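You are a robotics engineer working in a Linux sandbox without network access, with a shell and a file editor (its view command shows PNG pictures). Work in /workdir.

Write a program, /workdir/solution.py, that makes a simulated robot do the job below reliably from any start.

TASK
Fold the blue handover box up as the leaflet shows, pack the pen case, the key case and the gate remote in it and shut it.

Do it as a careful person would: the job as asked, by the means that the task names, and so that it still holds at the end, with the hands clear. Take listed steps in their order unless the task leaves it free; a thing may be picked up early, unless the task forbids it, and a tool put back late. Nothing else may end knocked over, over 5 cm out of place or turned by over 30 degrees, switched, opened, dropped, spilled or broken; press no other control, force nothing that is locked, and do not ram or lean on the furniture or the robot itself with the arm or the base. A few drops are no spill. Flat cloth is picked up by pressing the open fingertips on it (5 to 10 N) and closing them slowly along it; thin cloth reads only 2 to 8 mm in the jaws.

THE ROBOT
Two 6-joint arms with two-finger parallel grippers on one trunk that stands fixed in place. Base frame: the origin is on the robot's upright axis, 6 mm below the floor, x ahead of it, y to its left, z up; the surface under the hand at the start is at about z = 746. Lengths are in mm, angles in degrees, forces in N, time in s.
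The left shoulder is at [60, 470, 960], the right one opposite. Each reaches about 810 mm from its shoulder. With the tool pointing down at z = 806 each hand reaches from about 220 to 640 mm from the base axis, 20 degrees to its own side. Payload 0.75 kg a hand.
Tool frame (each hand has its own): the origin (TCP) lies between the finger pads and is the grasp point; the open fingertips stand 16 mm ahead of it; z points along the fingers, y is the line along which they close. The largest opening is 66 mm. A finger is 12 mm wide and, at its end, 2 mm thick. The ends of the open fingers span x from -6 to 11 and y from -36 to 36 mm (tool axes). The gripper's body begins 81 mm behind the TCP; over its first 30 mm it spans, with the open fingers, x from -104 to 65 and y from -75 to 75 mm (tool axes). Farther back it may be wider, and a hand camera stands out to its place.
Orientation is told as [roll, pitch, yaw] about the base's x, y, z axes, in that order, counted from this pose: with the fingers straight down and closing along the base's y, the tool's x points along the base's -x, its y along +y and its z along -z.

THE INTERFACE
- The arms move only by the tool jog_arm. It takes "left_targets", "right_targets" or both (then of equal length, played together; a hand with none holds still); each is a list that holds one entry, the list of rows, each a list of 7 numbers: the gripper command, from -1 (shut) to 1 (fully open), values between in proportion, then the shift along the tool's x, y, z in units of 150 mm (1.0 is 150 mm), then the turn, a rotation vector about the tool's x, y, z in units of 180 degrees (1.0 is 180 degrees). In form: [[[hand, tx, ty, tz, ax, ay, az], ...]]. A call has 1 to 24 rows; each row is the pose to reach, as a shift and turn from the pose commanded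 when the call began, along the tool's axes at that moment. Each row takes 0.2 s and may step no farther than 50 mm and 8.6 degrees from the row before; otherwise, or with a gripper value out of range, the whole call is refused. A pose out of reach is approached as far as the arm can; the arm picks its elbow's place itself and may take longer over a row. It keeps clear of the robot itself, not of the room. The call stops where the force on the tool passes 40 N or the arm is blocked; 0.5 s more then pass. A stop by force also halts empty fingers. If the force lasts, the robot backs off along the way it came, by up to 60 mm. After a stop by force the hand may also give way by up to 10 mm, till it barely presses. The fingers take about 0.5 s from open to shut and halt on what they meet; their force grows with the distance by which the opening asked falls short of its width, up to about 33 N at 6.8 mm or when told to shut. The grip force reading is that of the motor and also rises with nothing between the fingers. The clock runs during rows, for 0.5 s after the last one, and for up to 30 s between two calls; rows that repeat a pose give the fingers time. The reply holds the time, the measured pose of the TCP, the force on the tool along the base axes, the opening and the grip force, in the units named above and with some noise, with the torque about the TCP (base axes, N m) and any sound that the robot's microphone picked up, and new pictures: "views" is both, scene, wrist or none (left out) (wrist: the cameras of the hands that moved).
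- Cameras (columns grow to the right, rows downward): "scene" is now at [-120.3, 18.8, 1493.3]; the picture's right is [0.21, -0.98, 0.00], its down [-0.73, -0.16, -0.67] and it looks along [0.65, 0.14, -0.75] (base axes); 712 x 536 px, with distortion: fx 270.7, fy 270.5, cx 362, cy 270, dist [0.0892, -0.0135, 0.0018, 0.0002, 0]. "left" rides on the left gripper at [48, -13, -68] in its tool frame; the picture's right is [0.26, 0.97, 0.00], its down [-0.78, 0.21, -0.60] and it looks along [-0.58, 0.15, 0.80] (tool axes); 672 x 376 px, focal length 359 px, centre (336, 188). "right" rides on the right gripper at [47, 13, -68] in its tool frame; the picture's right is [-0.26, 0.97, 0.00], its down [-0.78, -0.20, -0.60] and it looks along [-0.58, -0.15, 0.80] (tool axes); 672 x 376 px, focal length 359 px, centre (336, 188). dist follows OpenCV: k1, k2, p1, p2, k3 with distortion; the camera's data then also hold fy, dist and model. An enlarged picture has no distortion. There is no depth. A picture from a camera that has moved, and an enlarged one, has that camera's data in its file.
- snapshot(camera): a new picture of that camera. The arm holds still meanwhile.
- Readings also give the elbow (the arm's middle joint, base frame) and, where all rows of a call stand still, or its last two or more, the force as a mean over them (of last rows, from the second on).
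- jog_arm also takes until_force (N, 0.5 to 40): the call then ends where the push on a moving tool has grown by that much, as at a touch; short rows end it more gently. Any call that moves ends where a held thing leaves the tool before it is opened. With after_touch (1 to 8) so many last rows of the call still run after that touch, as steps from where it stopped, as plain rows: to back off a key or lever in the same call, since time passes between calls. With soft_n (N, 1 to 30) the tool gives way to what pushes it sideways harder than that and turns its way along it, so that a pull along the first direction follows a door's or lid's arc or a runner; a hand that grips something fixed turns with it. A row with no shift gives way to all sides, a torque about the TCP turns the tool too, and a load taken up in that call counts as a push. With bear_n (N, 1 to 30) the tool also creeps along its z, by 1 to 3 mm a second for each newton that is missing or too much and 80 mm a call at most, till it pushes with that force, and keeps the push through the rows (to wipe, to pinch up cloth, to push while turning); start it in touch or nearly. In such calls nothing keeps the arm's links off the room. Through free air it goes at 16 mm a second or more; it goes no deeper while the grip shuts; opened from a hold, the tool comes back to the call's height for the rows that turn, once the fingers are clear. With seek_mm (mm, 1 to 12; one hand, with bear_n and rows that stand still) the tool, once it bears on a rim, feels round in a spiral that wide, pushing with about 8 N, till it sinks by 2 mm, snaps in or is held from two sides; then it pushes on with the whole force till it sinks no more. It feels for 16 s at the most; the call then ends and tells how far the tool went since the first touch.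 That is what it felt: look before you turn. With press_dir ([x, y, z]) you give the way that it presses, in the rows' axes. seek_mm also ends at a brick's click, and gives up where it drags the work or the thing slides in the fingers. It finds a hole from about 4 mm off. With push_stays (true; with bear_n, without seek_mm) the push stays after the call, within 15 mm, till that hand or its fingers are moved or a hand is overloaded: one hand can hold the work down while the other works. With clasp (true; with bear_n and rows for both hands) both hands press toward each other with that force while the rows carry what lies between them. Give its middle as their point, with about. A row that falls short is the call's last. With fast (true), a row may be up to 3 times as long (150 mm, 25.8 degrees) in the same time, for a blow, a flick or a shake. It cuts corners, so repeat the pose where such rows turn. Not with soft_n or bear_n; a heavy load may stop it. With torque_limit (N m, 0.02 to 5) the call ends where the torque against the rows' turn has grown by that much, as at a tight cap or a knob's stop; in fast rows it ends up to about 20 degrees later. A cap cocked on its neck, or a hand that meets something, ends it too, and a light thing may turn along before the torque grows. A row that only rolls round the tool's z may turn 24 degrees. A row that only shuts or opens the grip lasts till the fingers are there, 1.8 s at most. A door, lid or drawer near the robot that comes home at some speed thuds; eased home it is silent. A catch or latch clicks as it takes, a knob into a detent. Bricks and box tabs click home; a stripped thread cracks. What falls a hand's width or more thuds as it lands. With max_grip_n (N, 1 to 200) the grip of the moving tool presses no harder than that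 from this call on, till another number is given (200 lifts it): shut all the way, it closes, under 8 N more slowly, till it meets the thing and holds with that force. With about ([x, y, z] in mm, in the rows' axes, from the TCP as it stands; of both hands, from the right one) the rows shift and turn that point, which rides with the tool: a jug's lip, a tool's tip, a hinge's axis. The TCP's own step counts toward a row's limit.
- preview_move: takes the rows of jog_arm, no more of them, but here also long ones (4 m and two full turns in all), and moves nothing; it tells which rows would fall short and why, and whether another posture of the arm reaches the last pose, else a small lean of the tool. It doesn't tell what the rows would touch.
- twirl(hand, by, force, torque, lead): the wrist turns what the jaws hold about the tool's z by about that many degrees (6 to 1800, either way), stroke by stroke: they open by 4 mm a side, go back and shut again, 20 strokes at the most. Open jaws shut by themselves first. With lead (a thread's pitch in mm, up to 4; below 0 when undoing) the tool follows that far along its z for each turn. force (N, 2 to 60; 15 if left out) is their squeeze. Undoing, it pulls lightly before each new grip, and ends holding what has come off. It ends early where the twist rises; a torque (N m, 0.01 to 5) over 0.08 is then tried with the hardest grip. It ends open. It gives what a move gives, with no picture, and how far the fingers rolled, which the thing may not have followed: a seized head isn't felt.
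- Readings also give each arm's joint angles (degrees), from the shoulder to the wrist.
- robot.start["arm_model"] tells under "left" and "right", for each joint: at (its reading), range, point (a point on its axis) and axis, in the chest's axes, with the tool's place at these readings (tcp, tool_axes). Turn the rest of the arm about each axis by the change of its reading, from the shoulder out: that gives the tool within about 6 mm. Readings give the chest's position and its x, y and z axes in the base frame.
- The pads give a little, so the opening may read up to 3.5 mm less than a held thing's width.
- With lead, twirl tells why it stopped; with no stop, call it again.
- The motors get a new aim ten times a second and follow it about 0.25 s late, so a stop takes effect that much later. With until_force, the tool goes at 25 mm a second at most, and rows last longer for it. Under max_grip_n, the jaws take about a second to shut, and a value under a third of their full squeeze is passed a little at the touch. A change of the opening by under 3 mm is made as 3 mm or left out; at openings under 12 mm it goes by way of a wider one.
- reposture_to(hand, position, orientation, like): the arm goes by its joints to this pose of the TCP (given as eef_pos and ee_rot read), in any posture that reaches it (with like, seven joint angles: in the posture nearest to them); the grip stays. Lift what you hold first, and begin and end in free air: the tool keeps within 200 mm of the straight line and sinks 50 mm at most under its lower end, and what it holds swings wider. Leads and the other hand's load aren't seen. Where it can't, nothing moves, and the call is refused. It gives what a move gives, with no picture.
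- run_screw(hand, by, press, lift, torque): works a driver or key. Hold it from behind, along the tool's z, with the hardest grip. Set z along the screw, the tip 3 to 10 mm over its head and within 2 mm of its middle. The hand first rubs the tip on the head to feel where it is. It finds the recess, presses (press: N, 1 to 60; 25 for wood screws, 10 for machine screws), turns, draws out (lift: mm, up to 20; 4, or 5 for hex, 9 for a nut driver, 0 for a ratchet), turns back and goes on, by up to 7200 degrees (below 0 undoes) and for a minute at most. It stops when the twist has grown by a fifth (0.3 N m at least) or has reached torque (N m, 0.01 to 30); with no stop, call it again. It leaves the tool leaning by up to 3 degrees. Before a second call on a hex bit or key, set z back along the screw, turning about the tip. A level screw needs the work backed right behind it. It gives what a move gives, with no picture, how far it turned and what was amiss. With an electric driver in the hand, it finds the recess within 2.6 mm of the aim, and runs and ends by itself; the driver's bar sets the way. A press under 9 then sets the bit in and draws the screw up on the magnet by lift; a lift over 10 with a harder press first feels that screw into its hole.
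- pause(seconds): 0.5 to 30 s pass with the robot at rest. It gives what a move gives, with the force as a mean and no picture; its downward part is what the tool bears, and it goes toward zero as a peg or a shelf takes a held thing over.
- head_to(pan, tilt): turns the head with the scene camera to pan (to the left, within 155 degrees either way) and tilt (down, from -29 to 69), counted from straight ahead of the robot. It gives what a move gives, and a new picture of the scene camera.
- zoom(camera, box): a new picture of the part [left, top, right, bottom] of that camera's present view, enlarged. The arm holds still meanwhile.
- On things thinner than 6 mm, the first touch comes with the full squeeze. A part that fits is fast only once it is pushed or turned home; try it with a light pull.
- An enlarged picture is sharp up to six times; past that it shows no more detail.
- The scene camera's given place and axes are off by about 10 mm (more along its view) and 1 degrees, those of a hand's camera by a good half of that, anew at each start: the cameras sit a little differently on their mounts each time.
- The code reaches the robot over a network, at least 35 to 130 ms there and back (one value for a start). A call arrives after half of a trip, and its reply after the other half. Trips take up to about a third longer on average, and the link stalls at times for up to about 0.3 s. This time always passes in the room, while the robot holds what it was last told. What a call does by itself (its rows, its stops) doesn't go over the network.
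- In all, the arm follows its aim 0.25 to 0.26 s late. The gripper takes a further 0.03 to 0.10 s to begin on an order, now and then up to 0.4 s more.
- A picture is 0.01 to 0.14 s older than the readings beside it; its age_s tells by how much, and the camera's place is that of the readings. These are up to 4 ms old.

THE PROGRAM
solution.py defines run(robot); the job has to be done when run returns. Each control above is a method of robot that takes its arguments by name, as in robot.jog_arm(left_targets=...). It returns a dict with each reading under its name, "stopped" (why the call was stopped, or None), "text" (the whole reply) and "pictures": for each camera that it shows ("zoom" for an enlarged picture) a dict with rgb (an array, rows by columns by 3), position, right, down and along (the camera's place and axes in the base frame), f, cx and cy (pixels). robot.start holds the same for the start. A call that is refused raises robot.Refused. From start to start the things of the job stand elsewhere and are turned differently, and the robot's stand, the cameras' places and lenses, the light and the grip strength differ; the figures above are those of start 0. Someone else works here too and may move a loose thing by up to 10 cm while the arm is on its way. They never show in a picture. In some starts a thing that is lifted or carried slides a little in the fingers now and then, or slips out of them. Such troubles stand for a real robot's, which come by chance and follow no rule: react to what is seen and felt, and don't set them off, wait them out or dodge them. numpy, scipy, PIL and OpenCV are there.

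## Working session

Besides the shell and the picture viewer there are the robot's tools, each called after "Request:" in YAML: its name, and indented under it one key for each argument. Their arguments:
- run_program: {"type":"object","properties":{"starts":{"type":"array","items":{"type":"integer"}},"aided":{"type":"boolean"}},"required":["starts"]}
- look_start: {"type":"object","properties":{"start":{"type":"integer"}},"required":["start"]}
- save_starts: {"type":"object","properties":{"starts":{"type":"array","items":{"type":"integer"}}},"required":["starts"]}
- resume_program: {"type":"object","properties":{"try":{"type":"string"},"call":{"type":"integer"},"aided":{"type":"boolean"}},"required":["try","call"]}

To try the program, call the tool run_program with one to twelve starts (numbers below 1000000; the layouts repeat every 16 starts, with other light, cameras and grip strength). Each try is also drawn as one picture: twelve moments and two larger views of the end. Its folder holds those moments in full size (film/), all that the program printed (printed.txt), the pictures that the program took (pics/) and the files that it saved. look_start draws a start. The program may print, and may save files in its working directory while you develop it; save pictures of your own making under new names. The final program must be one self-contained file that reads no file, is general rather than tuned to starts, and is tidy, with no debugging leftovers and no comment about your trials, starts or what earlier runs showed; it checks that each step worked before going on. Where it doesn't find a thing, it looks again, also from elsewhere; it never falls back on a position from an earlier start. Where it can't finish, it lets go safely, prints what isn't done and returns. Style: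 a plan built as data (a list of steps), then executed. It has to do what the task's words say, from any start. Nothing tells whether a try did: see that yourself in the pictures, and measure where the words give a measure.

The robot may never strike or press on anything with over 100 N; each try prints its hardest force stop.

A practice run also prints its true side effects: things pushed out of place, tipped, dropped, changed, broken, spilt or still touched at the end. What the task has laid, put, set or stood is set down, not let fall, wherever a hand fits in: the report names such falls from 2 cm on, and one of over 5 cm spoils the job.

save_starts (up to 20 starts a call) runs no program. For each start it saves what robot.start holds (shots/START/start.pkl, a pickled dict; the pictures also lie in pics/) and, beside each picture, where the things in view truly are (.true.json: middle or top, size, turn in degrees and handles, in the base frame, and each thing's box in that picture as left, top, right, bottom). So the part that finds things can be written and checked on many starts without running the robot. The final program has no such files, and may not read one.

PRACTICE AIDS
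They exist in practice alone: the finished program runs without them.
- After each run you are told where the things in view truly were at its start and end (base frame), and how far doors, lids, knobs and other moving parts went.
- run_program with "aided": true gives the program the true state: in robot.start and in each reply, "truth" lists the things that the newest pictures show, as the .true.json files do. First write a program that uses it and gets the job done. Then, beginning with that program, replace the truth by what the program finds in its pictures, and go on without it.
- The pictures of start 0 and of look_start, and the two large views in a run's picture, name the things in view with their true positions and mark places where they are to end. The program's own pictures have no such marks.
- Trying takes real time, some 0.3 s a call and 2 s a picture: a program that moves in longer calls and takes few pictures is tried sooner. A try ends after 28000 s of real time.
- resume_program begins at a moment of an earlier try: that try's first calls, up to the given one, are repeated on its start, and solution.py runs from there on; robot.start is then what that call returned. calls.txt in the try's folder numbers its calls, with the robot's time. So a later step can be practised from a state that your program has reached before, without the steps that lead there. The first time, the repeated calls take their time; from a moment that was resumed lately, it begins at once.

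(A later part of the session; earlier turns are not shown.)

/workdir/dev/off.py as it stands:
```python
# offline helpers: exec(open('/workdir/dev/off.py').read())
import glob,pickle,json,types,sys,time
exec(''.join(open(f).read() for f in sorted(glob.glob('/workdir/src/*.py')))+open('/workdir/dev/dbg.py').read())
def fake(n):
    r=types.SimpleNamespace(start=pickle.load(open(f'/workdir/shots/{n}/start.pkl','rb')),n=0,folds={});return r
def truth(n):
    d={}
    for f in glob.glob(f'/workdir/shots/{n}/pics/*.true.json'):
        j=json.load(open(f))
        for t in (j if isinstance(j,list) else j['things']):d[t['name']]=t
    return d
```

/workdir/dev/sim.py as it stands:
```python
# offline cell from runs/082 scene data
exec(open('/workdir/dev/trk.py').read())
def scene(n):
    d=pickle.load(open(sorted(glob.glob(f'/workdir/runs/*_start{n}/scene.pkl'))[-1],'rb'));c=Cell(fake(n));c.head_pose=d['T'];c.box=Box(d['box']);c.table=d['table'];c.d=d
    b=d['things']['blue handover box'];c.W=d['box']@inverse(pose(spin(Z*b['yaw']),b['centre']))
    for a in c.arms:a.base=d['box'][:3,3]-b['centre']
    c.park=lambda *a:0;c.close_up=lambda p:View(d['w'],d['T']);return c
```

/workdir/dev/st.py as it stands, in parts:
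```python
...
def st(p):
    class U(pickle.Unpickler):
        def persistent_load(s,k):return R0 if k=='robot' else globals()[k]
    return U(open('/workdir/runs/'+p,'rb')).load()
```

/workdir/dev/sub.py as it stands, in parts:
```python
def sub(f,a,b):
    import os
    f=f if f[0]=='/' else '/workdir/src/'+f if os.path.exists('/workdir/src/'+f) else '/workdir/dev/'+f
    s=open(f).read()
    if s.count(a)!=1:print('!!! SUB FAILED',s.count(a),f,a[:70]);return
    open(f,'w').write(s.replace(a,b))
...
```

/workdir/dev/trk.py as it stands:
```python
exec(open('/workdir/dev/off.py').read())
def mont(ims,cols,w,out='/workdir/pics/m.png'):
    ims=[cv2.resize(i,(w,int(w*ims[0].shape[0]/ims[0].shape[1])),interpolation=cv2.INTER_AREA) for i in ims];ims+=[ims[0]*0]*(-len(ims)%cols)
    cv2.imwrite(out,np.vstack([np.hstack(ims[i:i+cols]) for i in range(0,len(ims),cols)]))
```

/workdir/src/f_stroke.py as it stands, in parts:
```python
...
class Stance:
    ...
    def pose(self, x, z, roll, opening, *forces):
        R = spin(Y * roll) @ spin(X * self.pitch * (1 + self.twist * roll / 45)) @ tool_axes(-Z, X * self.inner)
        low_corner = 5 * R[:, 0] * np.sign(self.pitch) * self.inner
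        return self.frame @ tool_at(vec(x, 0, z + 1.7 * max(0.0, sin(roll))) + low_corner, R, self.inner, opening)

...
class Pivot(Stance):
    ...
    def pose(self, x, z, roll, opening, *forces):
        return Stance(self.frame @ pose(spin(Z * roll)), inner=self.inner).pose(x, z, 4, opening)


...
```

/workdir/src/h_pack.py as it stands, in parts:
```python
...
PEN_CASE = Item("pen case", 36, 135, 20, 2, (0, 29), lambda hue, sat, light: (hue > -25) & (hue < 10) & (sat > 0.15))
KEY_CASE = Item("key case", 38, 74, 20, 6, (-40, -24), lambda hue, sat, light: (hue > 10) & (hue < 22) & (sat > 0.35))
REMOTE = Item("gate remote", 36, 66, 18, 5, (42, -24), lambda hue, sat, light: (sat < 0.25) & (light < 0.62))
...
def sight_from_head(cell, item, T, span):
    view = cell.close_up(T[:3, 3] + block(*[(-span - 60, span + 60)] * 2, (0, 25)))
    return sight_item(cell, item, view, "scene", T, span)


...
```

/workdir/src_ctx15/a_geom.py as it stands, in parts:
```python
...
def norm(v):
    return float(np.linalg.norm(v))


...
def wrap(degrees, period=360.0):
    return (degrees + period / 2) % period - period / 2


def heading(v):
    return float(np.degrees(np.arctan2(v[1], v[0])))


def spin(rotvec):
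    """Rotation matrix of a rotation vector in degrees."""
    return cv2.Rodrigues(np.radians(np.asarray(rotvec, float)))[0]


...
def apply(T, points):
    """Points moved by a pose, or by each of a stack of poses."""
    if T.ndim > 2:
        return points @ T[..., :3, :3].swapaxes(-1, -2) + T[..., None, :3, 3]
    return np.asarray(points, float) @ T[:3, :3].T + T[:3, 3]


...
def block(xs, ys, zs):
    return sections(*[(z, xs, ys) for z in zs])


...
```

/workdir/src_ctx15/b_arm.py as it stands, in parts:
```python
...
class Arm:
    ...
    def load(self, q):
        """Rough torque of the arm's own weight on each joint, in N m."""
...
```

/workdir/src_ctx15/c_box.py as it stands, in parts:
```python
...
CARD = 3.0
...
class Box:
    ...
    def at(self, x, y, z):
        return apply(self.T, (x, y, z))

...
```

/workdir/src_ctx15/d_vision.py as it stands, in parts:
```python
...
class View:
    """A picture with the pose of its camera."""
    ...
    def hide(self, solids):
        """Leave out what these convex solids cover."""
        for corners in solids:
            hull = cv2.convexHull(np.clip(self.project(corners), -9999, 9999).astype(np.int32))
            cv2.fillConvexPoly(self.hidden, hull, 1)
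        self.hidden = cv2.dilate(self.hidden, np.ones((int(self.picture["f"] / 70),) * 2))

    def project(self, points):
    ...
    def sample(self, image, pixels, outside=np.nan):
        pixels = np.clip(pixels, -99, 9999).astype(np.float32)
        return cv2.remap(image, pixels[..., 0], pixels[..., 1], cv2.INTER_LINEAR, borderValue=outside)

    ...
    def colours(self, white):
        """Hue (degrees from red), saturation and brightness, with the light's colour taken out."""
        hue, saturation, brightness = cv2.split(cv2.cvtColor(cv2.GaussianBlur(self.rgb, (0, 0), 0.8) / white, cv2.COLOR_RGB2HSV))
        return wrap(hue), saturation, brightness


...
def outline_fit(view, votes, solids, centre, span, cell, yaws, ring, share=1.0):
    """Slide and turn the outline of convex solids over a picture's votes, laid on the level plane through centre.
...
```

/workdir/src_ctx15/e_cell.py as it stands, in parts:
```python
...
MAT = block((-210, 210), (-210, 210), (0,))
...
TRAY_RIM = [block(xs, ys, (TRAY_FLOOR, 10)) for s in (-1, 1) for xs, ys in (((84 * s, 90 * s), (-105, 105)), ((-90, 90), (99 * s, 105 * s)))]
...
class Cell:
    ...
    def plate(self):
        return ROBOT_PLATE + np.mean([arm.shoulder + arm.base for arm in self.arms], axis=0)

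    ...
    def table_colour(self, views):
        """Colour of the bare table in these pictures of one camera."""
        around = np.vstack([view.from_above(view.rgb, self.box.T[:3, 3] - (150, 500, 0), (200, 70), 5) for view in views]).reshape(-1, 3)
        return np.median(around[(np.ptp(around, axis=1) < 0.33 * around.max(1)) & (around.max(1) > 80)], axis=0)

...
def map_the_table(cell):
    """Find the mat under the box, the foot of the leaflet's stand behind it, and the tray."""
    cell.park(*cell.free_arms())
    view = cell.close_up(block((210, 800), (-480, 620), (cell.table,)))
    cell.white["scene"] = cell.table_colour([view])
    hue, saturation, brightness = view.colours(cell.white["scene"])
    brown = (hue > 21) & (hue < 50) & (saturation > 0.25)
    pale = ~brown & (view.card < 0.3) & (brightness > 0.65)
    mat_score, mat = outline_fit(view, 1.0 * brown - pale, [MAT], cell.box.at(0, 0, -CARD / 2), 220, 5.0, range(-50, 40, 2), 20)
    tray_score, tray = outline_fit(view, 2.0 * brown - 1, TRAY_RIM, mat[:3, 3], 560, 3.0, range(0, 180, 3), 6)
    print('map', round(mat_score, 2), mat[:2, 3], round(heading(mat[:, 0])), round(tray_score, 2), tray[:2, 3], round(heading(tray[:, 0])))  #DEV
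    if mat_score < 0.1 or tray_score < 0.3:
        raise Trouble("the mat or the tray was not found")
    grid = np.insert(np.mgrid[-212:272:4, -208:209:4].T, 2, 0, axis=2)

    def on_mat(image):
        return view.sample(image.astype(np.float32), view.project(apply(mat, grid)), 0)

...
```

```bash
cd /workdir; cat dev/st.py; ls dev; ls runs | awk -F_ '{print $2}' | sort -u | tr '\n' ' '; ls -d runs/*/state_0.pkl | wc -l; ls shots | tr '\n' ' '; cat runs/105_start57/pics/012_zoom.json; sed -n 1,16p runs/105_start57/calls.txt | cut -c1-160
```

```text
exec(open('/workdir/dev/trk.py').read())
class R0: start={};folds={};things={}
def st(p):
    class U(pickle.Unpickler):
        def persistent_load(s,k):return R0 if k=='robot' else globals()[k]
    return U(open('/workdir/runs/'+p,'rb')).load()
V.npy
__pycache__
dbg.py
dry.py
dry.sh
ed.sh
exp.py
exp_anchor.py
exp_back.py
exp_close.py
exp_couple.py
exp_front.py
exp_lift.py
exp_pinch.py
exp_roll.py
exp_tuck.py
exp_wings.py
fingerfit.py
flatfit.py
kinfit.py
lg.sh
lib0.py
maps.py
mats.py
mk.sh
mont.py
off.py
pinch.py
rect.py
servo.py
show.sh
shut.sh
side.py
sim.py
st.py
sub.py
sum.sh
sv.py
t1.py
ti.py
trk.py
trk1.py
start0 start1 start10 start11 start12 start13 start14 start15 start16 start17 start18 start19 start2 start21 start22 start23 start24 start26 start27 start28 start29 start3 start30 start31 start35 start38 start4 start42 start48 start49 start5 start50 start51 start52 start53 start54 start55 start56 start57 start58 start6 start60 start7 start8 start9 68
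0 1 10 11 12 13 14 15 2 3 4 5 6 7 8 9 {"position": [-119.0, 12.3, 1493.7], "right": [0.1387, -0.9903, 0.0], "down": [-0.7354, -0.103, -0.6698], "along": [0.6633, 0.0929, -0.7426], "f": 491.7, "cx": 340.7, "cy": 206.7, "age_s": 0.094}1 1.1 s jog_arm
2 1.9 s reposture_to
3 6.1 s jog_arm
4 7.2 s jog_arm
5 8.0 s reposture_to
6 12.7 s jog_arm
7 14.0 s head_to
8 14.1 s snapshot
9 14.4 s zoom
10 14.6 s zoom
11 14.9 s zoom
12 15.1 s zoom
13 15.4 s zoom
14 15.5 s zoom
15 15.8 s zoom
16 16.0 s zoom
```

```bash
cd /workdir; cat dev/maps.py; cat dev/trk.py; cat dev/dbg.py; ls runs/105_start57; ls runs/105_start57/pics | wc -l
```

```text
import json,numpy as np,cv2,pickle
tiles=[]
for s in range(16):
    st=pickle.load(open(f'shots/{s}/start.pkl','rb'));c=st['pictures']['scene']
    th={t['name']:t for t in json.load(open(f'shots/{s}/pics/000_scene.true.json'))['things']}
    z=th['blue handover box']['foot_top_z'][0]
    k=2.8
    ys=np.arange(700,-600,-k);xs=np.arange(900,0,-k)
    Y,X=np.meshgrid(ys,xs)
    P=np.stack([X,Y,0*X+z],-1)-c['position']
    d=P@c['along'];a=P@c['right']/d;b=P@c['down']/d;r2=a*a+b*b;k1,k2,p1,p2,_=c['dist'];g=1+k1*r2+k2*r2*r2
    u=c['cx']+c['f']*(a*g+2*p1*a*b+p2*(r2+2*a*a));v=c['cy']+c['fy']*(b*g+p1*(r2+2*b*b)+2*p2*a*b)
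    o=cv2.remap(c['rgb'][...,::-1].copy(),u.astype('f'),v.astype('f'),cv2.INTER_CUBIC)
    for sy in (470,-470):
        for r in (600,740): cv2.circle(o,(int((700-sy)/k),int((900-60)/k)),int(r/k),(0,255,0) if sy>0 else (0,0,255),1)
    cv2.putText(o,str(s),(5,20),0,.7,(0,255,255),2)
    tiles.append(o)
    print(s,c['position'],st['head pan, tilt'],c['f'],st['left_eef_pos'],st['right_eef_pos'],st['pictures']['left']['f'],st['pictures']['right']['f'])
cv2.imwrite('pics/maps.png',np.vstack([np.hstack(tiles[i*4:i*4+4]) for i in range(4)]))
exec(open('/workdir/dev/off.py').read())
def mont(ims,cols,w,out='/workdir/pics/m.png'):
    ims=[cv2.resize(i,(w,int(w*ims[0].shape[0]/ims[0].shape[1])),interpolation=cv2.INTER_AREA) for i in ims];ims+=[ims[0]*0]*(-len(ims)%cols)
    cv2.imwrite(out,np.vstack([np.hstack(ims[i:i+cols]) for i in range(0,len(ims),cols)]))
import sys,pickle,time,glob
np.set_printoptions(suppress=True,linewidth=220,precision=1)
TN={'left side':('side',-1),'right side':('side',1),'left front ear':('front ear',-1),'right front ear':('front ear',1),'left back ear':('back ear',-1),'right back ear':('back ear',1),'front wall':'front','wall top':'top','inner wall':'inner','back wall':'back','lid':'lid','lid flap':'flap','left lid wing':('wing',-1),'right lid wing':('wing',1)}
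SH={('side',-1):'L',('side',1):'R',('front ear',-1):'LF',('front ear',1):'RF',('back ear',-1):'LB',('back ear',1):'RB','front':'F','top':'T','inner':'I','back':'B','lid':'lid','flap':'flap',('wing',-1):'LW',('wing',1):'RW'}
VERBOSE=0
class Spy:
    """Development wrapper: logs extra reply text, keeps the newest truth."""
    def __init__(s,robot):
        s._r=robot;s.start=robot.start;s.Refused=robot.Refused;s.n=0;s.folds={};s.seen={};s.box=None;s.clock=0;s.things={};s._truth(robot.start)
        sys.stdout=open('log.txt','w',buffering=1)
    def _truth(s,r):
        if r.get('truth'):
            s.seen={TN[t['name'][18:]]:t['now'] for t in r['truth'] if t['name'][18:] in TN};s.folds.update(s.seen)
            s.things.update({t['name']:t for t in r['truth']});s.box=s.things.get('blue handover box')
    def __getattr__(s,k):
        def f(**kw):
            r=getattr(s._r,k)(**kw);s.n+=1;s._truth(r);s.clock=r.get('clock',s.clock)
            if k in('jog_arm','reposture_to','pause'):
                for l in r['text'].split('\n'):
                    if not l.startswith(('left_','right_','chest','head','clock','left joints','right joints','stops so far')):print('  TXT',s.n,l[:260])
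            return r
        return f
    def tr(s,all=False):
        if not s.box:return ''
        old=s.__dict__.setdefault('old',{});ks=[k for k in SH if k in s.folds and (all or abs(s.folds[k]-old.get(k,0))>.9)];old.update({k:s.folds[k] for k in ks})
        return f"box{[int(v) for v in s.box['centre']]},{s.box['yaw']:.0f},t{s.box['tilt']} "+' '.join(f"{SH[k]}{'=' if k in s.seen else '~'}{s.folds[k]:.1f}" for k in ks)
def note(cell,tag,arm=None,finger=0,pic=None):
    r=cell.robot;arm=arm or cell.left;B=inverse(cell.box.T)
    if pic and 'w' in pic: draw(cell,cell.hand_view(arm),tag)
    if pic and 's' in pic: draw(cell,cell.close_up(apply(cell.box.T,[(x,y,z) for x in(-130,130) for y in ((-140,140) if 'l' not in pic else (-100,300)) for z in (0,70 if 'h' not in pic else 200)])),tag)
    if pic and 'o' in pic:
        o=cell.left if arm is cell.right else cell.right;v=View(r.start['pictures'].get(o.side) or dict(rgb=np.zeros((2,2,3)),f=359,cx=336,cy=188),o.tool@o.mount);c=v.project(arm.tip(-finger));k=70
        draw(cell,View(r.zoom(camera=o.side,box=[int(v) for v in np.clip([c[0]-k,c[1]-k*.6,c[0]+k,c[1]+k*.6],0,[672,376]*2)])['pictures']['zoom'],v.T),tag)
    print(f'[{r.n} {r.clock:.0f}s] {tag}','tip',apply(B,arm.tip(finger)),'F',B[:3,:3]@arm.force,'w',arm.opening,arm.reply[arm.side+'_finger_force'],r.tr())
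CELL=[None]
import io
class _P(pickle.Pickler):
    def persistent_id(s,o):
        if isinstance(o,Spy):return 'robot'
        if isinstance(o,type) and globals().get(o.__name__) is o and o.__name__ in('Cell','Arm','Box','Hold','Stroke','Stance'):return o.__name__
def save(cell,tag):
    r=cell.robot
    with open(f'state_{tag}.pkl','wb') as f:_P(f).dump((cell,r.n,r.folds,r.things))
    print(f'SAVED {tag} at call {r.n}')
def load(robot,path):
    class U(pickle.Unpickler):
        def persistent_load(s,k):return robot if k=='robot' else globals()[k]
    cell,n,f,t=U(open('/workdir/runs/'+path,'rb')).load();robot.n=n;robot.folds={**f,**robot.folds};robot.things={**t,**robot.things};CELL[0]=cell
    if 'left_eef_pos' in robot.start:cell.left.hear(robot.start)
    cell.map_robot()
    return cell
def troubled(cell):
    r=cell.robot;r.troubles=r.__dict__.get('troubles',0)+1;note(cell,'trouble',None,0,'slh')
    if r.troubles>MAXT:raise Exception('too many troubles')
MAXT=12
def sighted(cell,item,view,camera,score,T):
    import os;os.makedirs('my',exist_ok=True);r=cell.robot;im=np.ascontiguousarray(view.picture['rgb'][...,::-1])
    cv2.polylines(im,[cv2.convexHull(view.project(apply(T,item.solid)).astype(np.int32))],True,(0,255,0),1)
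    name=f"my/{r.n:04d}_item";pickle.dump((view.picture,view.T,view.hidden>0,item.name,cell.white[camera],T),open(name+'.pkl','wb'));cv2.imwrite(name+'.png',im)
    t=r.things.get(item.name);L=inverse(cell.box.T)@T
    print(f'[{r.n}] sight',item.name,camera,round(score,2),*((T[:3,3],round(wrap(heading(T[:,1]),180)),'inbox',L[:2,3],'true',t and (np.add(t['centre'],cell.right.base).round(),t['yaw'])) if score>.35 else ()))
def play_plan(robot,cell=None,first=0,last=99):
    cell=CELL[0]=cell or Cell(robot)
    for i,e in enumerate(PLAN):
        if first<=i<=last:
            t=time.process_time();print(f'== {i}',e[0])
            ok=carry_out(cell,*e);print(f'   cpu {time.process_time()-t:.0f} clock {robot.clock:.0f}',robot.tr())
            if not ok:print('NOT DONE');return
            save(cell,str(i))
    print('ALL DONE',robot.tr(1))
def draw(cell,view,tag,box=None):
    import os;os.makedirs('my',exist_ok=True);r=cell.robot;box=box or cell.box
    name=f"my/{r.n:03d}_{tag.replace(' ','_')}";pickle.dump((view.picture,view.T,box.T,box.folds,r.folds,r.box,[(a.tool,a.opening,a.joints()) for a in(cell.left,cell.right)]),open(name+'.pkl','wb'))
    im=np.ascontiguousarray(view.picture['rgb'][...,::-1])
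    for T,o in zip(box.frames().values(),OUTLINES):
        for a,b in zip(o,np.roll(o,-1,0)):
            n=int(norm(b-a)/5)+2
            for p in view.project(apply(T,np.c_[np.linspace(a,b,n),np.full(n,1.5)])):
                if np.abs(p).max()<2000:cv2.circle(im,(int(p[0]*8),int(p[1]*8)),4,(0,255,255),-1,cv2.LINE_AA,3)
    cv2.imwrite(name+'.png',im)
def servo_log(a,options):
    with open('servo.pkl','ab') as f:
        q=a.joints();P,A,T=a.links(q);F=a.force;M=np.array(a.reply[a.side+'_torque'])
        pickle.dump(dict(n=a.robot.n,side=a.side,cmd=a.angles(a.command),q=q,aim=a.aim,way=a.way,load=a.load(q),tau=np.cross(A,T[:3,3]-P)@F/1000+A@M,F=F,M=M,opt=options,stopped=a.reply['stopped']),f)
def experiment(f):
    def run(robot):
        robot=Spy(robot)
        try: f(robot)
        except Exception:
            import traceback;print(traceback.format_exc()[-700:])
        robot.head_to(pan=120,tilt=0)
    return run
def true_box(things,folds):
    """Box from truth (pivots and centre), in the true base frame."""
    b=things['blue handover box'];P=[(None,vec(0,0,0),b['centre'])]
    for t in things.values():
        k=TN.get(t['name'][18:])
        if k in('front','back','top','inner','lid','flap') or k and k[0]=='side':P.append((PANELS[k][0],vec(*PANELS[k][1],0),t['pivot']))
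        if k:P.append((k,vec(*(OUTLINES[NAMES.index(k)].min(0)+OUTLINES[NAMES.index(k)].max(0))/2,0),t['centre']))
    mk=lambda x:Box(pose(spin(Z*x[3]),x[:3])).folded(folds)
    def f(x):
        F=mk(x).frames();return np.concatenate([apply(F[k or 'floor'],p)-q for k,p,q in P]+[[x[3]-b['yaw']]])
    return mk(least_squares(f,[*b['centre'],b['yaw']],loss='soft_l1',f_scale=.5).x)
def sync(cell,show=True):
    r=cell.robot;r.things={};r.snapshot(camera='scene');fixB(r);tb=true_box(r.things,r.folds)
    if not hasattr(cell,'W'):cell.W=cell.box.T@inverse(tb.T)
    T=cell.W@tb.T;T[2,3]=cell.box.T[2,3];cell.box=Box(T,tb.folds)
    if show:print(f'[{r.n}] sync',r.tr())
def fixB(r):
    t=r.things.get('blue handover box lid')
    if t and 'back' not in r.seen:
        c=spin(Z*-r.box['yaw'])@(np.array(t['centre'])-r.box['centre']);L=r.folds['lid']
        r.folds['back']=round(heading(vec(c[1]-79,c[2]))-heading(vec(51.5+74*cos(L),74*sin(L))),1)
def paint(v,box):
    im=np.ascontiguousarray(v.picture['rgb'][...,::-1])
    e=Edges(v,box);m=e.misses(4)
    for p,k in zip(e.pixels[::2],m[::2]):cv2.circle(im,(int(p[0]*8),int(p[1]*8)),6,(0,255,0) if abs(k)<1.8 else (0,0,255),-1,cv2.LINE_AA,3)
    return im
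def looked(cell,view,box,loose,seen):
    import os;os.makedirs('my',exist_ok=True);r=cell.robot;e=Edges(view,box);g=np.abs(e.misses(3))<1.8
    name=f"my/{r.n:04d}";pickle.dump((view.picture,view.T,view.hidden>0,cell.box.T,cell.box.folds,loose,dict(r.folds)),open(name+'.pkl','wb'));cv2.imwrite(name+'.png',paint(view,box))
    if loose is None and seen:return
    print(f'[{r.n} {r.clock:.0f}s] look','' if seen else 'FAILED',f'{g.sum()}/{len(g)}',box.T[:2,3].round(),round(heading(box.T[:,0])),' '.join(f"{SH[k]}={box.folds[k]:.1f}"+(f"({r.folds[k]:.1f})" if k in r.seen else '') for k in SH if k in (loose or ()) or k in r.seen and abs(r.folds[k]-box.folds[k])>5 or abs(box.folds[k]-cell.box.folds[k])>3))
def which(robot,paths):
    class U(pickle.Unpickler):
        def persistent_load(s,k):return robot if k=='robot' else globals()[k]
    def d(p):
        r=U(open('/workdir/runs/'+p,'rb')).load()[0].left.reply
        return sum(norm(np.subtract(r[k],robot.start[k])) for k in('left_eef_pos','right_eef_pos','clock') if k in robot.start)
    return min(paths,key=d)
def resume(robot,*items):
    """items: (run, step, last)"""
    P={f'{r}/state_{s}.pkl':(s,l) for r,s,l in items};p=which(robot,P);print('RESUME',p)
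    play_plan(robot,load(robot,p),P[p][0]+1,P[p][1])
calls.txt
film
film.png
log.txt
my
pics
printed.txt
servo.pkl
solution.py
state_0.pkl
38
```

```bash
cd /workdir; cat dev/off.py; cat dev/mats.py | head -40; cat > dev/trays.py <<'E'
exec(open('/workdir/dev/st.py').read())
import json,os
def data():
    out={}
    for p in sorted(glob.glob('/workdir/runs/*/state_0.pkl')):
        run=p.split('/')[-2];s=int(run.split('start')[1])
        try:cell,n,f,th=st(run+'/state_0.pkl')
        except Exception as e:continue
        zs=sorted(glob.glob(f'/workdir/runs/{run}/pics/0[01]?_zoom.json'))
        for z in zs:
            j=json.load(open(z))
            if j['f']<650:
                j['rgb']=cv2.imread(z[:-4]+'png')[...,::-1].copy();out[s]=(cell,j,th,run);break
    return out
E
python3 - <<'E'
exec(open('/workdir/dev/trays.py').read())
D=data();print(sorted(D))
print({k:v for k,v in D[57][2].items() if 'tray' in k})
E
```

```text
# offline helpers: exec(open('/workdir/dev/off.py').read())
import glob,pickle,json,types,sys,time
exec(''.join(open(f).read() for f in sorted(glob.glob('/workdir/src/*.py')))+open('/workdir/dev/dbg.py').read())
def fake(n):
    r=types.SimpleNamespace(start=pickle.load(open(f'/workdir/shots/{n}/start.pkl','rb')),n=0,folds={});return r
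def truth(n):
    d={}
    for f in glob.glob(f'/workdir/shots/{n}/pics/*.true.json'):
        j=json.load(open(f))
        for t in (j if isinstance(j,list) else j['things']):d[t['name']]=t
    return d
exec(open('/workdir/dev/sim.py').read())
import contextlib
ims=[]
for n in range(12):
    c=scene(n)
    buf=io.StringIO()
    def cu(p,c=c):
        v=View(c.d['w'],c.d['T']);v.hide([c.plate()]);return v
    c.close_up=cu
    with contextlib.redirect_stdout(buf):map_the_table(c)
    t=buf.getvalue().split('\n')[1].replace('[',' ').replace(']',' ').split();print(n,buf.getvalue().replace('\n',';'))
    mat=pose(spin(Z*float(t[3])),(float(t[1]),float(t[2]),c.table))
    v=View(c.d['w'],c.head_pose);k=2.2
    g=np.insert(np.mgrid[300:-340:-k,340:-500:-k].transpose(1,2,0),2,0,axis=2)
    im=v.sample(v.rgb,v.project(apply(mat,g)),0)[...,::-1].astype(np.uint8).copy()
    P=lambda x,y:(int((340-y)/k),int((300-x)/k))
    im[np.abs(outside(c.obstacles['stand'],apply(mat,g)))<1.2]=(255,0,255)
    cv2.rectangle(im,P(210,210),P(-210,-210),(0,255,0),1);cv2.line(im,P(-232,420),P(-232,-520),(0,0,255),1)
    ims.append(im)
cv2.imwrite('/workdir/pics/m4.png',np.vstack([np.hstack(ims[i:i+4]) for i in (0,4,8)]))
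[0, 1, 2, 3, 4, 5, 6, 7, 8, 9, 10, 11, 12, 13, 14, 15, 16, 17, 18, 19, 21, 22, 23, 24, 26, 27, 28, 29, 30, 31, 35, 38, 42, 48, 49, 50, 51, 52, 53, 54, 55, 56, 57, 58, 60]
{'handover goods tray': {'name': 'handover goods tray', 'centre': [367.0, -171.0, 744.0], 'size': [180.0, 210.0, 10.0], 'yaw': -97.0, 'tilt': 0, 'foot_top_z': [739.0, 749.0]}}
```

```bash
cd /workdir; python3 - <<'E'
exec(open('/workdir/dev/trays.py').read())
D=data();ims=[]
for s in sorted(D):
    cell,pic,th,run=D[s];t=th['handover goods tray']
    v=View(pic,cell.head_pose);T=pose(spin(Z*t['yaw']),(*t['centre'][:2],cell.table+8))
    g=np.insert(np.mgrid[140:-140:-1.6,140:-140:-1.6].transpose(1,2,0),2,0,axis=2)
    im=v.sample(v.rgb,v.project(g+T[:3,3]),0)[...,::-1].astype(np.uint8).copy()
    cv2.putText(im,str(s),(3,14),0,.5,(255,0,0),1);ims.append(im)
mont(ims,9,175)
E
```

```text
(no output)
```

View /workdir/pics/m.png

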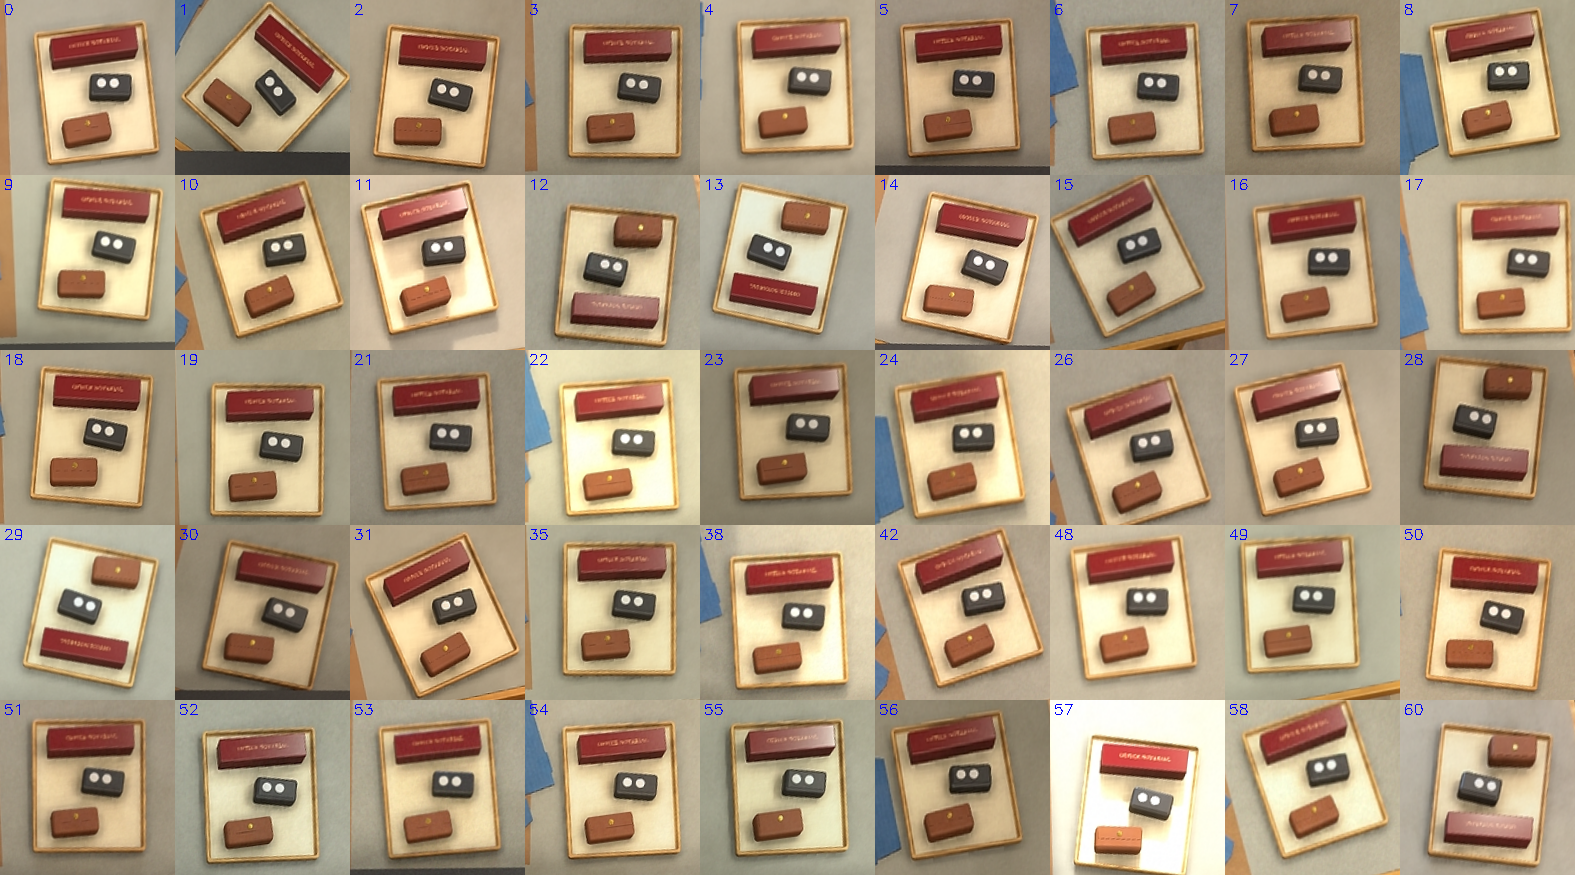

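```bash
cd /workdir; cat > /tmp/t.py <<'E'
exec(open('/workdir/dev/trays.py').read())
D=data()
for s in sorted(D):
    cell,pic,th,run=D[s];t=th['handover goods tray']
    view=View(pic,cell.head_pose);view.hide([cell.plate()])
    white=cell.table_colour([view]);hue,sat,br=view.colours(white)
    brown = (hue > 21) & (hue < 50) & (sat > 0.25)
    pale = ~brown & (view.card < 0.3) & (br > 0.65)
    ms, mat = outline_fit(view, 1.0 * brown - pale, [MAT], cell.box.at(0, 0, -CARD / 2), 220, 5.0, range(-50, 40, 2), 20)
    ridge=cv2.morphologyEx(sat,cv2.MORPH_TOPHAT,np.ones((9,9)))
    row=[]
    for votes in (brown,(ridge>0.07)&(hue>15)&(hue<65)):
        sc,T=outline_fit(view,2.0*votes-1,TRAY_RIM,mat[:3,3],560,3.0,range(0,180,3),6)
        h0=view.hidden.copy();v2=votes.copy().astype(np.uint8)
        cv2.fillConvexPoly(v2,cv2.convexHull(view.project(apply(pose(spin(Z*t['yaw']),(*t['centre'][:2],cell.table)),block((-130,130),(-145,145),(0,20)))).astype(np.int32)),0)
        f,_=outline_fit(view,2.0*v2-1,TRAY_RIM,mat[:3,3],560,3.0,range(0,180,3),6)
        row.append(f"{sc:.2f}/{f:.2f} {(T[:2,3]-t['centre'][:2]).round()} {wrap(heading(T[:,0])-t['yaw'],180):.0f}")
    print(s,f'mat {ms:.2f}',white.round(),' | '.join(row),flush=True)
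E
time python3 /tmp/t.py
```

```text
0 mat 0.35 [189. 179. 158.] 0.58/0.24 [ -9. -18.] -1 | 0.52/0.28 [ -9. -18.] -1
1 mat 0.30 [157. 152. 133.] 0.53/0.22 [-1. -8.] 0 | 0.55/0.23 [-1. -8.] 0
2 mat 0.30 [181. 166. 141.] 0.61/0.26 [-15.  -1.] 0 | 0.58/0.29 [-15.  -1.] 0
3 mat 0.35 [161. 152. 131.] 0.64/0.25 [ -6. -23.] 0 | 0.57/0.27 [ -6. -23.] 0
4 mat 0.34 [188. 176. 151.] 0.60/0.23 [  3. -14.] 1 | 0.57/0.28 [  3. -14.] 1
5 mat 0.28 [156. 140. 120.] 0.46/0.19 [-1. -0.] -1 | 0.47/0.28 [-1. -0.] -1
6 mat 0.22 [166. 160. 143.] 0.62/0.25 [ -5. -14.] -1 | 0.54/0.26 [ -5. -14.] -1
7 mat 0.36 [150. 134. 110.] 0.62/0.22 [6. 8.] 0 | 0.60/0.30 [6. 8.] 0
8 mat 0.25 [184. 173. 145.] 0.56/0.29 [  8. -16.] 0 | 0.53/0.26 [  8. -16.] 0
9 mat 0.35 [188. 185. 159.] 0.62/0.23 [ 21. -23.] 1 | 0.58/0.29 [ 21. -23.] 1
10 mat 0.36 [179. 167. 138.] 0.54/0.21 [  5. -18.] 0 | 0.48/0.27 [  8. -18.] 0
11 mat 0.23 [188. 175. 151.] 0.55/0.25 [ 6. 11.] 0 | 0.53/0.28 [ 6. 11.] 0
12 mat 0.35 [166. 160. 141.] 0.63/0.22 [-19. -10.] 0 | 0.61/0.27 [-19. -10.] 0
13 mat 0.33 [179. 177. 161.] 0.64/0.26 [6. 8.] 1 | 0.64/0.29 [6. 8.] 1
14 mat 0.41 [204. 191. 172.] 0.44/0.24 [ -9. -15.] 0 | 0.41/0.29 [ -9. -15.] 0
15 mat 0.25 [146. 142. 129.] 0.59/0.22 [11. 14.] 2 | 0.57/0.22 [14. 14.] 2
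16 mat 0.34 [171. 161. 143.] 0.58/0.29 [-8. -8.] -1 | 0.51/0.30 [-8. -8.] -1
17 mat 0.32 [198. 184. 158.] 0.59/0.30 [ -8. -46.] -3 | 0.53/0.29 [ -8. -46.] -3
18 mat 0.36 [176. 165. 141.] 0.58/0.28 [ -0. -11.] 0 | 0.54/0.27 [ -0. -11.] 0
19 mat 0.36 [167. 162. 139.] 0.64/0.24 [-19. -10.] 0 | 0.58/0.28 [-19. -10.] 0
21 mat 0.32 [155. 148. 130.] 0.63/0.23 [-7. -1.] -1 | 0.55/0.28 [-7. -1.] -1
22 mat 0.22 [238. 228. 186.] 0.58/0.32 [-16. -14.] -1 | 0.61/0.34 [-16. -14.] -1
23 mat 0.35 [144. 136. 114.] 0.61/0.23 [ 10. -12.] 0 | 0.60/0.31 [ 10. -12.] 0
24 mat 0.22 [179. 171. 144.] 0.59/0.26 [-10.   1.] 0 | 0.50/0.26 [-10.   1.] 0
26 mat 0.36 [170. 159. 139.] 0.59/0.20 [-26.  -5.] 0 | 0.53/0.26 [-26.  -5.] 0
27 mat 0.23 [186. 170. 146.] 0.56/0.22 [-2. 14.] 0 | 0.54/0.28 [-2. 11.] 0
28 mat 0.34 [148. 137. 116.] 0.62/0.22 [17. -1.] 0 | 0.60/0.27 [17. -1.] 0
29 mat 0.32 [195. 195. 175.] 0.62/0.25 [-2. -8.] 1 | 0.64/0.29 [-2. -8.] 1
30 mat 0.41 [146. 135. 114.] 0.52/0.21 [ -6. -14.] 0 | 0.49/0.29 [ -6. -14.] 0
31 mat 0.24 [170. 156. 129.] 0.64/0.21 [ -5. -10.] -1 | 0.60/0.27 [ -5. -10.] -1
35 mat 0.34 [178. 173. 148.] 0.64/0.24 [  6. -14.] 0 | 0.60/0.28 [  6. -14.] 0
38 mat 0.21 [188. 183. 156.] 0.50/0.29 [-14.  -6.] -1 | 0.48/0.32 [-14.  -6.] -1
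42 mat 0.36 [187. 172. 148.] 0.57/0.21 [  7. -14.] 0 | 0.50/0.27 [  7. -14.] 0
48 mat 0.34 [201. 188. 162.] 0.52/0.28 [6. 3.] -1 | 0.48/0.29 [6. 3.] -1
49 mat 0.32 [181. 176. 153.] 0.61/0.22 [12. 17.] 0 | 0.56/0.22 [12. 17.] 0
50 mat 0.37 [206. 185. 155.] 0.59/0.28 [-13.  -4.] 0 | 0.55/0.26 [-13.  -4.] 0
51 mat 0.34 [157. 144. 123.] 0.63/0.21 [ 3. -5.] 0 | 0.58/0.27 [ 3. -5.] 0
52 mat 0.32 [168. 169. 152.] 0.61/0.24 [-13.   1.] 1 | 0.59/0.28 [-13.   1.] 1
53 mat 0.28 [177. 168. 144.] 0.51/0.20 [-2. -7.] 2 | 0.51/0.29 [-2. -7.] 2
54 mat 0.23 [189. 178. 152.] 0.60/0.29 [ -5. -15.] -1 | 0.58/0.34 [ -5. -15.] -1
55 mat 0.36 [158. 157. 137.] 0.61/0.25 [-1. -7.] 0 | 0.60/0.27 [-1. -7.] 0
56 mat 0.24 [150. 140. 118.] 0.56/0.30 [3. 5.] 0 | 0.52/0.29 [3. 5.] 0
57 mat 0.33 [199. 195. 171.] 0.22/0.22 [484. 846.] -83 | 0.40/0.29 [-29.  -3.] 1
58 mat 0.36 [200. 192. 165.] 0.58/0.20 [15. -6.] 0 | 0.48/0.27 [15. -6.] 0
60 mat 0.34 [171. 161. 142.] 0.55/0.23 [-10.  -8.] 0 | 0.61/0.29 [-10.  -8.] 0
real	0m24.511s
user	0m23.907s
sys	0m1.153s
```

```bash
cd /workdir; cat > /tmp/t.py <<'E'
exec(open('/workdir/dev/trays.py').read())
D=data();res={}
def glare(pic,k):
    p=dict(pic);p['rgb']=np.clip(pic['rgb']*k,0,255).astype(np.uint8);return p
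cases=[(s,1) for s in (57,22,14,5,38,54,17,30,11,1,15)]+[(57,1.12),(22,1.3),(38,1.4),(14,1.5),(30,.6),(29,1.5)]
for s,k in cases:
    cell,pic,th,run=D[s];t=th['handover goods tray'];pic=glare(pic,float(k))
    view=View(pic,cell.head_pose);view.hide([cell.plate()])
    white=cell.table_colour([view]);hue,sat,br=view.colours(white)
    brown = (hue > 21) & (hue < 50) & (sat > 0.25)
    pale = ~brown & (view.card < 0.3) & (br > 0.65)
    ms, mat = outline_fit(view, 1.0 * brown - pale, [MAT], cell.box.at(0, 0, -CARD / 2), 220, 5.0, range(-50, 40, 2), 20)
    row=[];gate=(hue>18)&(hue<75)
    r9=cv2.morphologyEx(sat,cv2.MORPH_TOPHAT,np.ones((9,9)))
    d=sat-cv2.GaussianBlur(sat,(0,0),3)
    for votes in (brown,(r9>0.07)&gate,(r9>0.04)&gate,(d>0.02)&gate,(d>0.015)&gate&(r9>.07)):
        sc,T=outline_fit(view,2.0*votes-1,TRAY_RIM,mat[:3,3],560,3.0,range(0,180,3),6)
        v2=votes.astype(np.float32)
        cv2.fillConvexPoly(v2,cv2.convexHull(view.project(apply(pose(spin(Z*t['yaw']),(*t['centre'][:2],cell.table)),block((-130,130),(-145,145),(0,20)))).astype(np.int32)),0)
        f,_=outline_fit(view,2.0*v2-1,TRAY_RIM,mat[:3,3],560,3.0,range(0,180,3),6)
        row.append(f"{sc:.2f}/{f:.2f} {norm(T[:2,3]-t['centre'][:2]):.0f}")
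    print(s,k,f'mat {ms:.2f}',mat[:2,3].round(),' | '.join(row),flush=True)
E
time python3 /tmp/t.py
```

```text
57 1 mat 0.33 [401. 180.] 0.22/0.22 974 | 0.39/0.29 29 | 0.43/0.26 29 | 0.37/0.37 476 | 0.34/0.30 29
22 1 mat 0.22 [402. 107.] 0.58/0.32 21 | 0.61/0.34 21 | 0.60/0.33 21 | 0.59/0.35 21 | 0.58/0.35 21
14 1 mat 0.41 [516. -26.] 0.44/0.24 18 | 0.41/0.29 18 | 0.42/0.25 18 | 0.43/0.28 18 | 0.40/0.31 18
5 1 mat 0.28 [420. 255.] 0.46/0.19 1 | 0.47/0.28 1 | 0.48/0.24 1 | 0.44/0.29 1 | 0.44/0.30 1
38 1 mat 0.21 [407. 115.] 0.50/0.29 15 | 0.48/0.32 15 | 0.48/0.27 15 | 0.48/0.34 14 | 0.45/0.35 15
54 1 mat 0.23 [416. 103.] 0.60/0.29 16 | 0.58/0.34 16 | 0.59/0.29 19 | 0.58/0.35 16 | 0.57/0.36 16
17 1 mat 0.32 [388. 175.] 0.59/0.30 47 | 0.53/0.29 47 | 0.52/0.24 47 | 0.58/0.32 47 | 0.55/0.31 47
30 1 mat 0.41 [516. -25.] 0.52/0.21 16 | 0.49/0.29 16 | 0.50/0.24 16 | 0.50/0.27 16 | 0.47/0.31 16
11 1 mat 0.23 [497. 126.] 0.55/0.25 12 | 0.53/0.28 12 | 0.50/0.26 12 | 0.55/0.30 12 | 0.54/0.31 12
1 1 mat 0.30 [582. 194.] 0.53/0.22 8 | 0.55/0.23 8 | 0.57/0.23 8 | 0.51/0.28 8 | 0.50/0.23 8
15 1 mat 0.25 [420. 268.] 0.59/0.22 18 | 0.57/0.22 20 | 0.58/0.21 20 | 0.58/0.26 20 | 0.55/0.22 20
57 1.12 mat 0.32 [401. 180.] 0.22/0.22 974 | 0.32/0.29 29 | 0.36/0.26 29 | 0.37/0.37 476 | 0.31/0.31 981
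22 1.3 mat 0.21 [402. 107.] 0.43/0.25 19 | 0.56/0.23 21 | 0.54/0.25 21 | 0.55/0.34 19 | 0.54/0.25 19
38 1.4 mat 0.21 [407. 115.] 0.42/0.27 14 | 0.48/0.34 14 | 0.49/0.30 14 | 0.44/0.33 14 | 0.42/0.35 14
14 1.5 mat 0.42 [516. -26.] 0.38/0.16 17 | 0.39/0.27 18 | 0.38/0.30 18 | 0.38/0.28 17 | 0.37/0.26 17
30 0.6 mat 0.41 [516. -25.] 0.52/0.21 16 | 0.49/0.29 16 | 0.50/0.25 16 | 0.50/0.27 16 | 0.47/0.30 16
29 1.5 mat 0.33 [493. 225.] 0.36/0.17 9 | 0.63/0.26 9 | 0.61/0.29 9 | 0.56/0.29 9 | 0.57/0.28 9
real	0m20.999s
user	0m20.340s
sys	0m1.142s
```

```bash
cd /workdir; bash dev/ed.sh <<'E'
sub('e_cell.py','''    tray_score, tray = outline_fit(view, 2.0 * brown - 1, TRAY_RIM,''','''    # Glare bleaches the tray's rim, but it stays a line of stronger yellow than what lies beside it.
    rim = (cv2.morphologyEx(saturation, cv2.MORPH_TOPHAT, np.ones((9, 9))) > 0.04) & (hue > 18) & (hue < 75)
    tray_score, tray = outline_fit(view, 2.0 * rim - 1, TRAY_RIM,''')
E
cat > /tmp/t.py <<'E'
exec(open('/workdir/dev/trays.py').read())
sighted=lambda *a:None
D=data();res={}
def glare(pic,k):
    p=dict(pic);p['rgb']=np.clip(pic['rgb']*k,0,255).astype(np.uint8);return p
cases=[(s,1) for s in (57,22,14,38,29,11,12,60,27,17)]+[(57,1.12),(22,1.2),(38,1.3),(29,1.3),(11,1.2)]
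for s,k in cases:
    cell,pic,th,run=D[s];pic=glare(pic,float(k))
    def cu(p):
        view=View(pic,cell.head_pose);view.hide([cell.plate()]);return view
    cell.close_up=cu;cell.park=lambda *a:None
    import contextlib
    with contextlib.redirect_stdout(io.StringIO()):map_the_table(cell)
    row=[];v=cu(0);H,S,B=v.colours(cell.white['scene'])
    off=cell.tray[:2,3]-th['handover goods tray']['centre'][:2]
    for it in (PEN_CASE,KEY_CASE,REMOTE):
        sc,T=sight_from_head(cell,it,cell.tray,100);t=th[it.name]
        TT=pose(spin(Z*(t['yaw']+90)),(*(t['centre'][:2]+off),cell.table+24))
        px=v.project(apply(TT,np.insert(np.mgrid[-12:13:3,-26:27:3].T,2,0,axis=2)))
        q=[np.quantile(v.sample(c.astype(np.float32),px),(.1,.5,.9)) for c in (H,S,B)]
        row.append(f"{sc:.2f} e{norm(T[:2,3]-TT[:2,3]):.0f} h{q[0].round()} s{(q[1]*100).round()} b{(q[2]*100).round()}".replace('. ',' ').replace('.]',']'))
    print(s,k,' | '.join(row),flush=True)
E
time python3 /tmp/t.py
```

```text
57 1 0.81 e6 h[-4 -2  5] s[44 60 64] b[108 111 120] | 0.82 e6 h[17 18 20] s[50 52 54] b[101 116 120] | 0.24 e5 h[-128  -96  -36] s[ 5  7 14] b[ 64  70 140]
22 1 0.80 e6 h[-5 -1  6] s[41 47 53] b[76 80 92] | 0.81 e5 h[17 18 20] s[50 52 54] b[78 82 83] | 0.84 e4 h[-130 -106   -7] s[ 4  5 20] b[ 46  51 128]
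14 1 0.87 e3 h[-4 -2  5] s[44 51 57] b[76 79 92] | 0.88 e5 h[16 17 19] s[48 50 52] b[86 87 89] | 0.83 e5 h[-140  -97    6] s[ 5  6 13] b[ 49  53 133]
38 1 0.87 e6 h[-4 -1  6] s[54 61 66] b[ 83  89 105] | 0.87 e6 h[16 17 18] s[53 55 57] b[80 89 92] | 0.79 e6 h[-130  -86    6] s[ 4  7 13] b[ 46  52 143]
29 1 0.88 e6 h[-3 -1  7] s[53 59 63] b[71 73 87] | 0.83 e6 h[16 16 21] s[46 48 50] b[82 87 89] | 0.89 e5 h[-131 -124 -104] s[ 4  8 11] b[ 46  51 129]
11 1 0.78 e7 h[-9 -4  0] s[28 37 43] b[ 81 106 119] | 0.88 e4 h[16 17 19] s[52 54 56] b[ 86 100 103] | 0.77 e5 h[-139 -102  -62] s[ 5  6 17] b[ 49  58 148]
12 1 0.86 e4 h[-12  -8  -2] s[21 23 27] b[101 107 114] | 0.82 e5 h[14 15 22] s[45 47 49] b[86 89 91] | 0.81 e5 h[-134 -122   29] s[5 7 9] b[ 56  64 136]
60 1 0.78 e5 h[-13  -9  -4] s[15 18 22] b[114 123 128] | 0.78 e4 h[12 14 20] s[38 41 43] b[93 96 98] | 0.31 e7 h[-136 -123   22] s[ 3  7 13] b[ 63  74 140]
27 1 0.65 e6 h[-13  -7  -0] s[18 26 34] b[ 91 101 113] | 0.84 e3 h[16 16 22] s[49 51 53] b[86 87 89] | 0.81 e6 h[-141 -108   30] s[ 4  6 12] b[ 52  60 139]
17 1 0.84 e5 h[-6 -2  4] s[32 40 47] b[82 88 98] | 0.85 e7 h[17 17 20] s[50 52 55] b[82 84 86] | 0.83 e4 h[-138  -89    1] s[ 4  6 13] b[ 47  53 131]
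57 1.12 0.80 e5 h[-4 -2  6] s[43 60 65] b[107 110 112] | 0.82 e5 h[18 19 22] s[48 50 54] b[100 114 115] | 0.24 e3 h[-127  -99  -56] s[ 5  7 13] b[ 60  70 126]
22 1.2 0.75 e6 h[-0  2 10] s[44 50 56] b[85 89 97] | 0.81 e5 h[18 19 20] s[55 57 59] b[87 92 93] | 0.74 e6 h[-119   12   28] s[ 5  8 13] b[ 50  55 110]
38 1.3 0.86 e5 h[-4 -1  7] s[50 61 66] b[83 88 99] | 0.87 e4 h[16 17 19] s[53 55 57] b[82 89 92] | 0.80 e2 h[-128  -89  -36] s[ 4  7 16] b[ 46  51 120]
29 1.3 0.89 e6 h[-3 -1  7] s[53 59 63] b[71 73 87] | 0.82 e6 h[16 17 21] s[46 48 50] b[82 87 88] | 0.89 e5 h[-127 -121 -106] s[ 4  8 10] b[ 46  51 107]
11 1.2 0.72 e7 h[-9 -5  0] s[24 36 43] b[ 81 105 111] | 0.88 e4 h[16 17 19] s[52 54 56] b[ 86 100 103] | 0.78 e4 h[-138 -102  -65] s[ 5  7 18] b[ 49  58 130]
real	0m8.928s
user	0m8.905s
sys	0m0.295s
```

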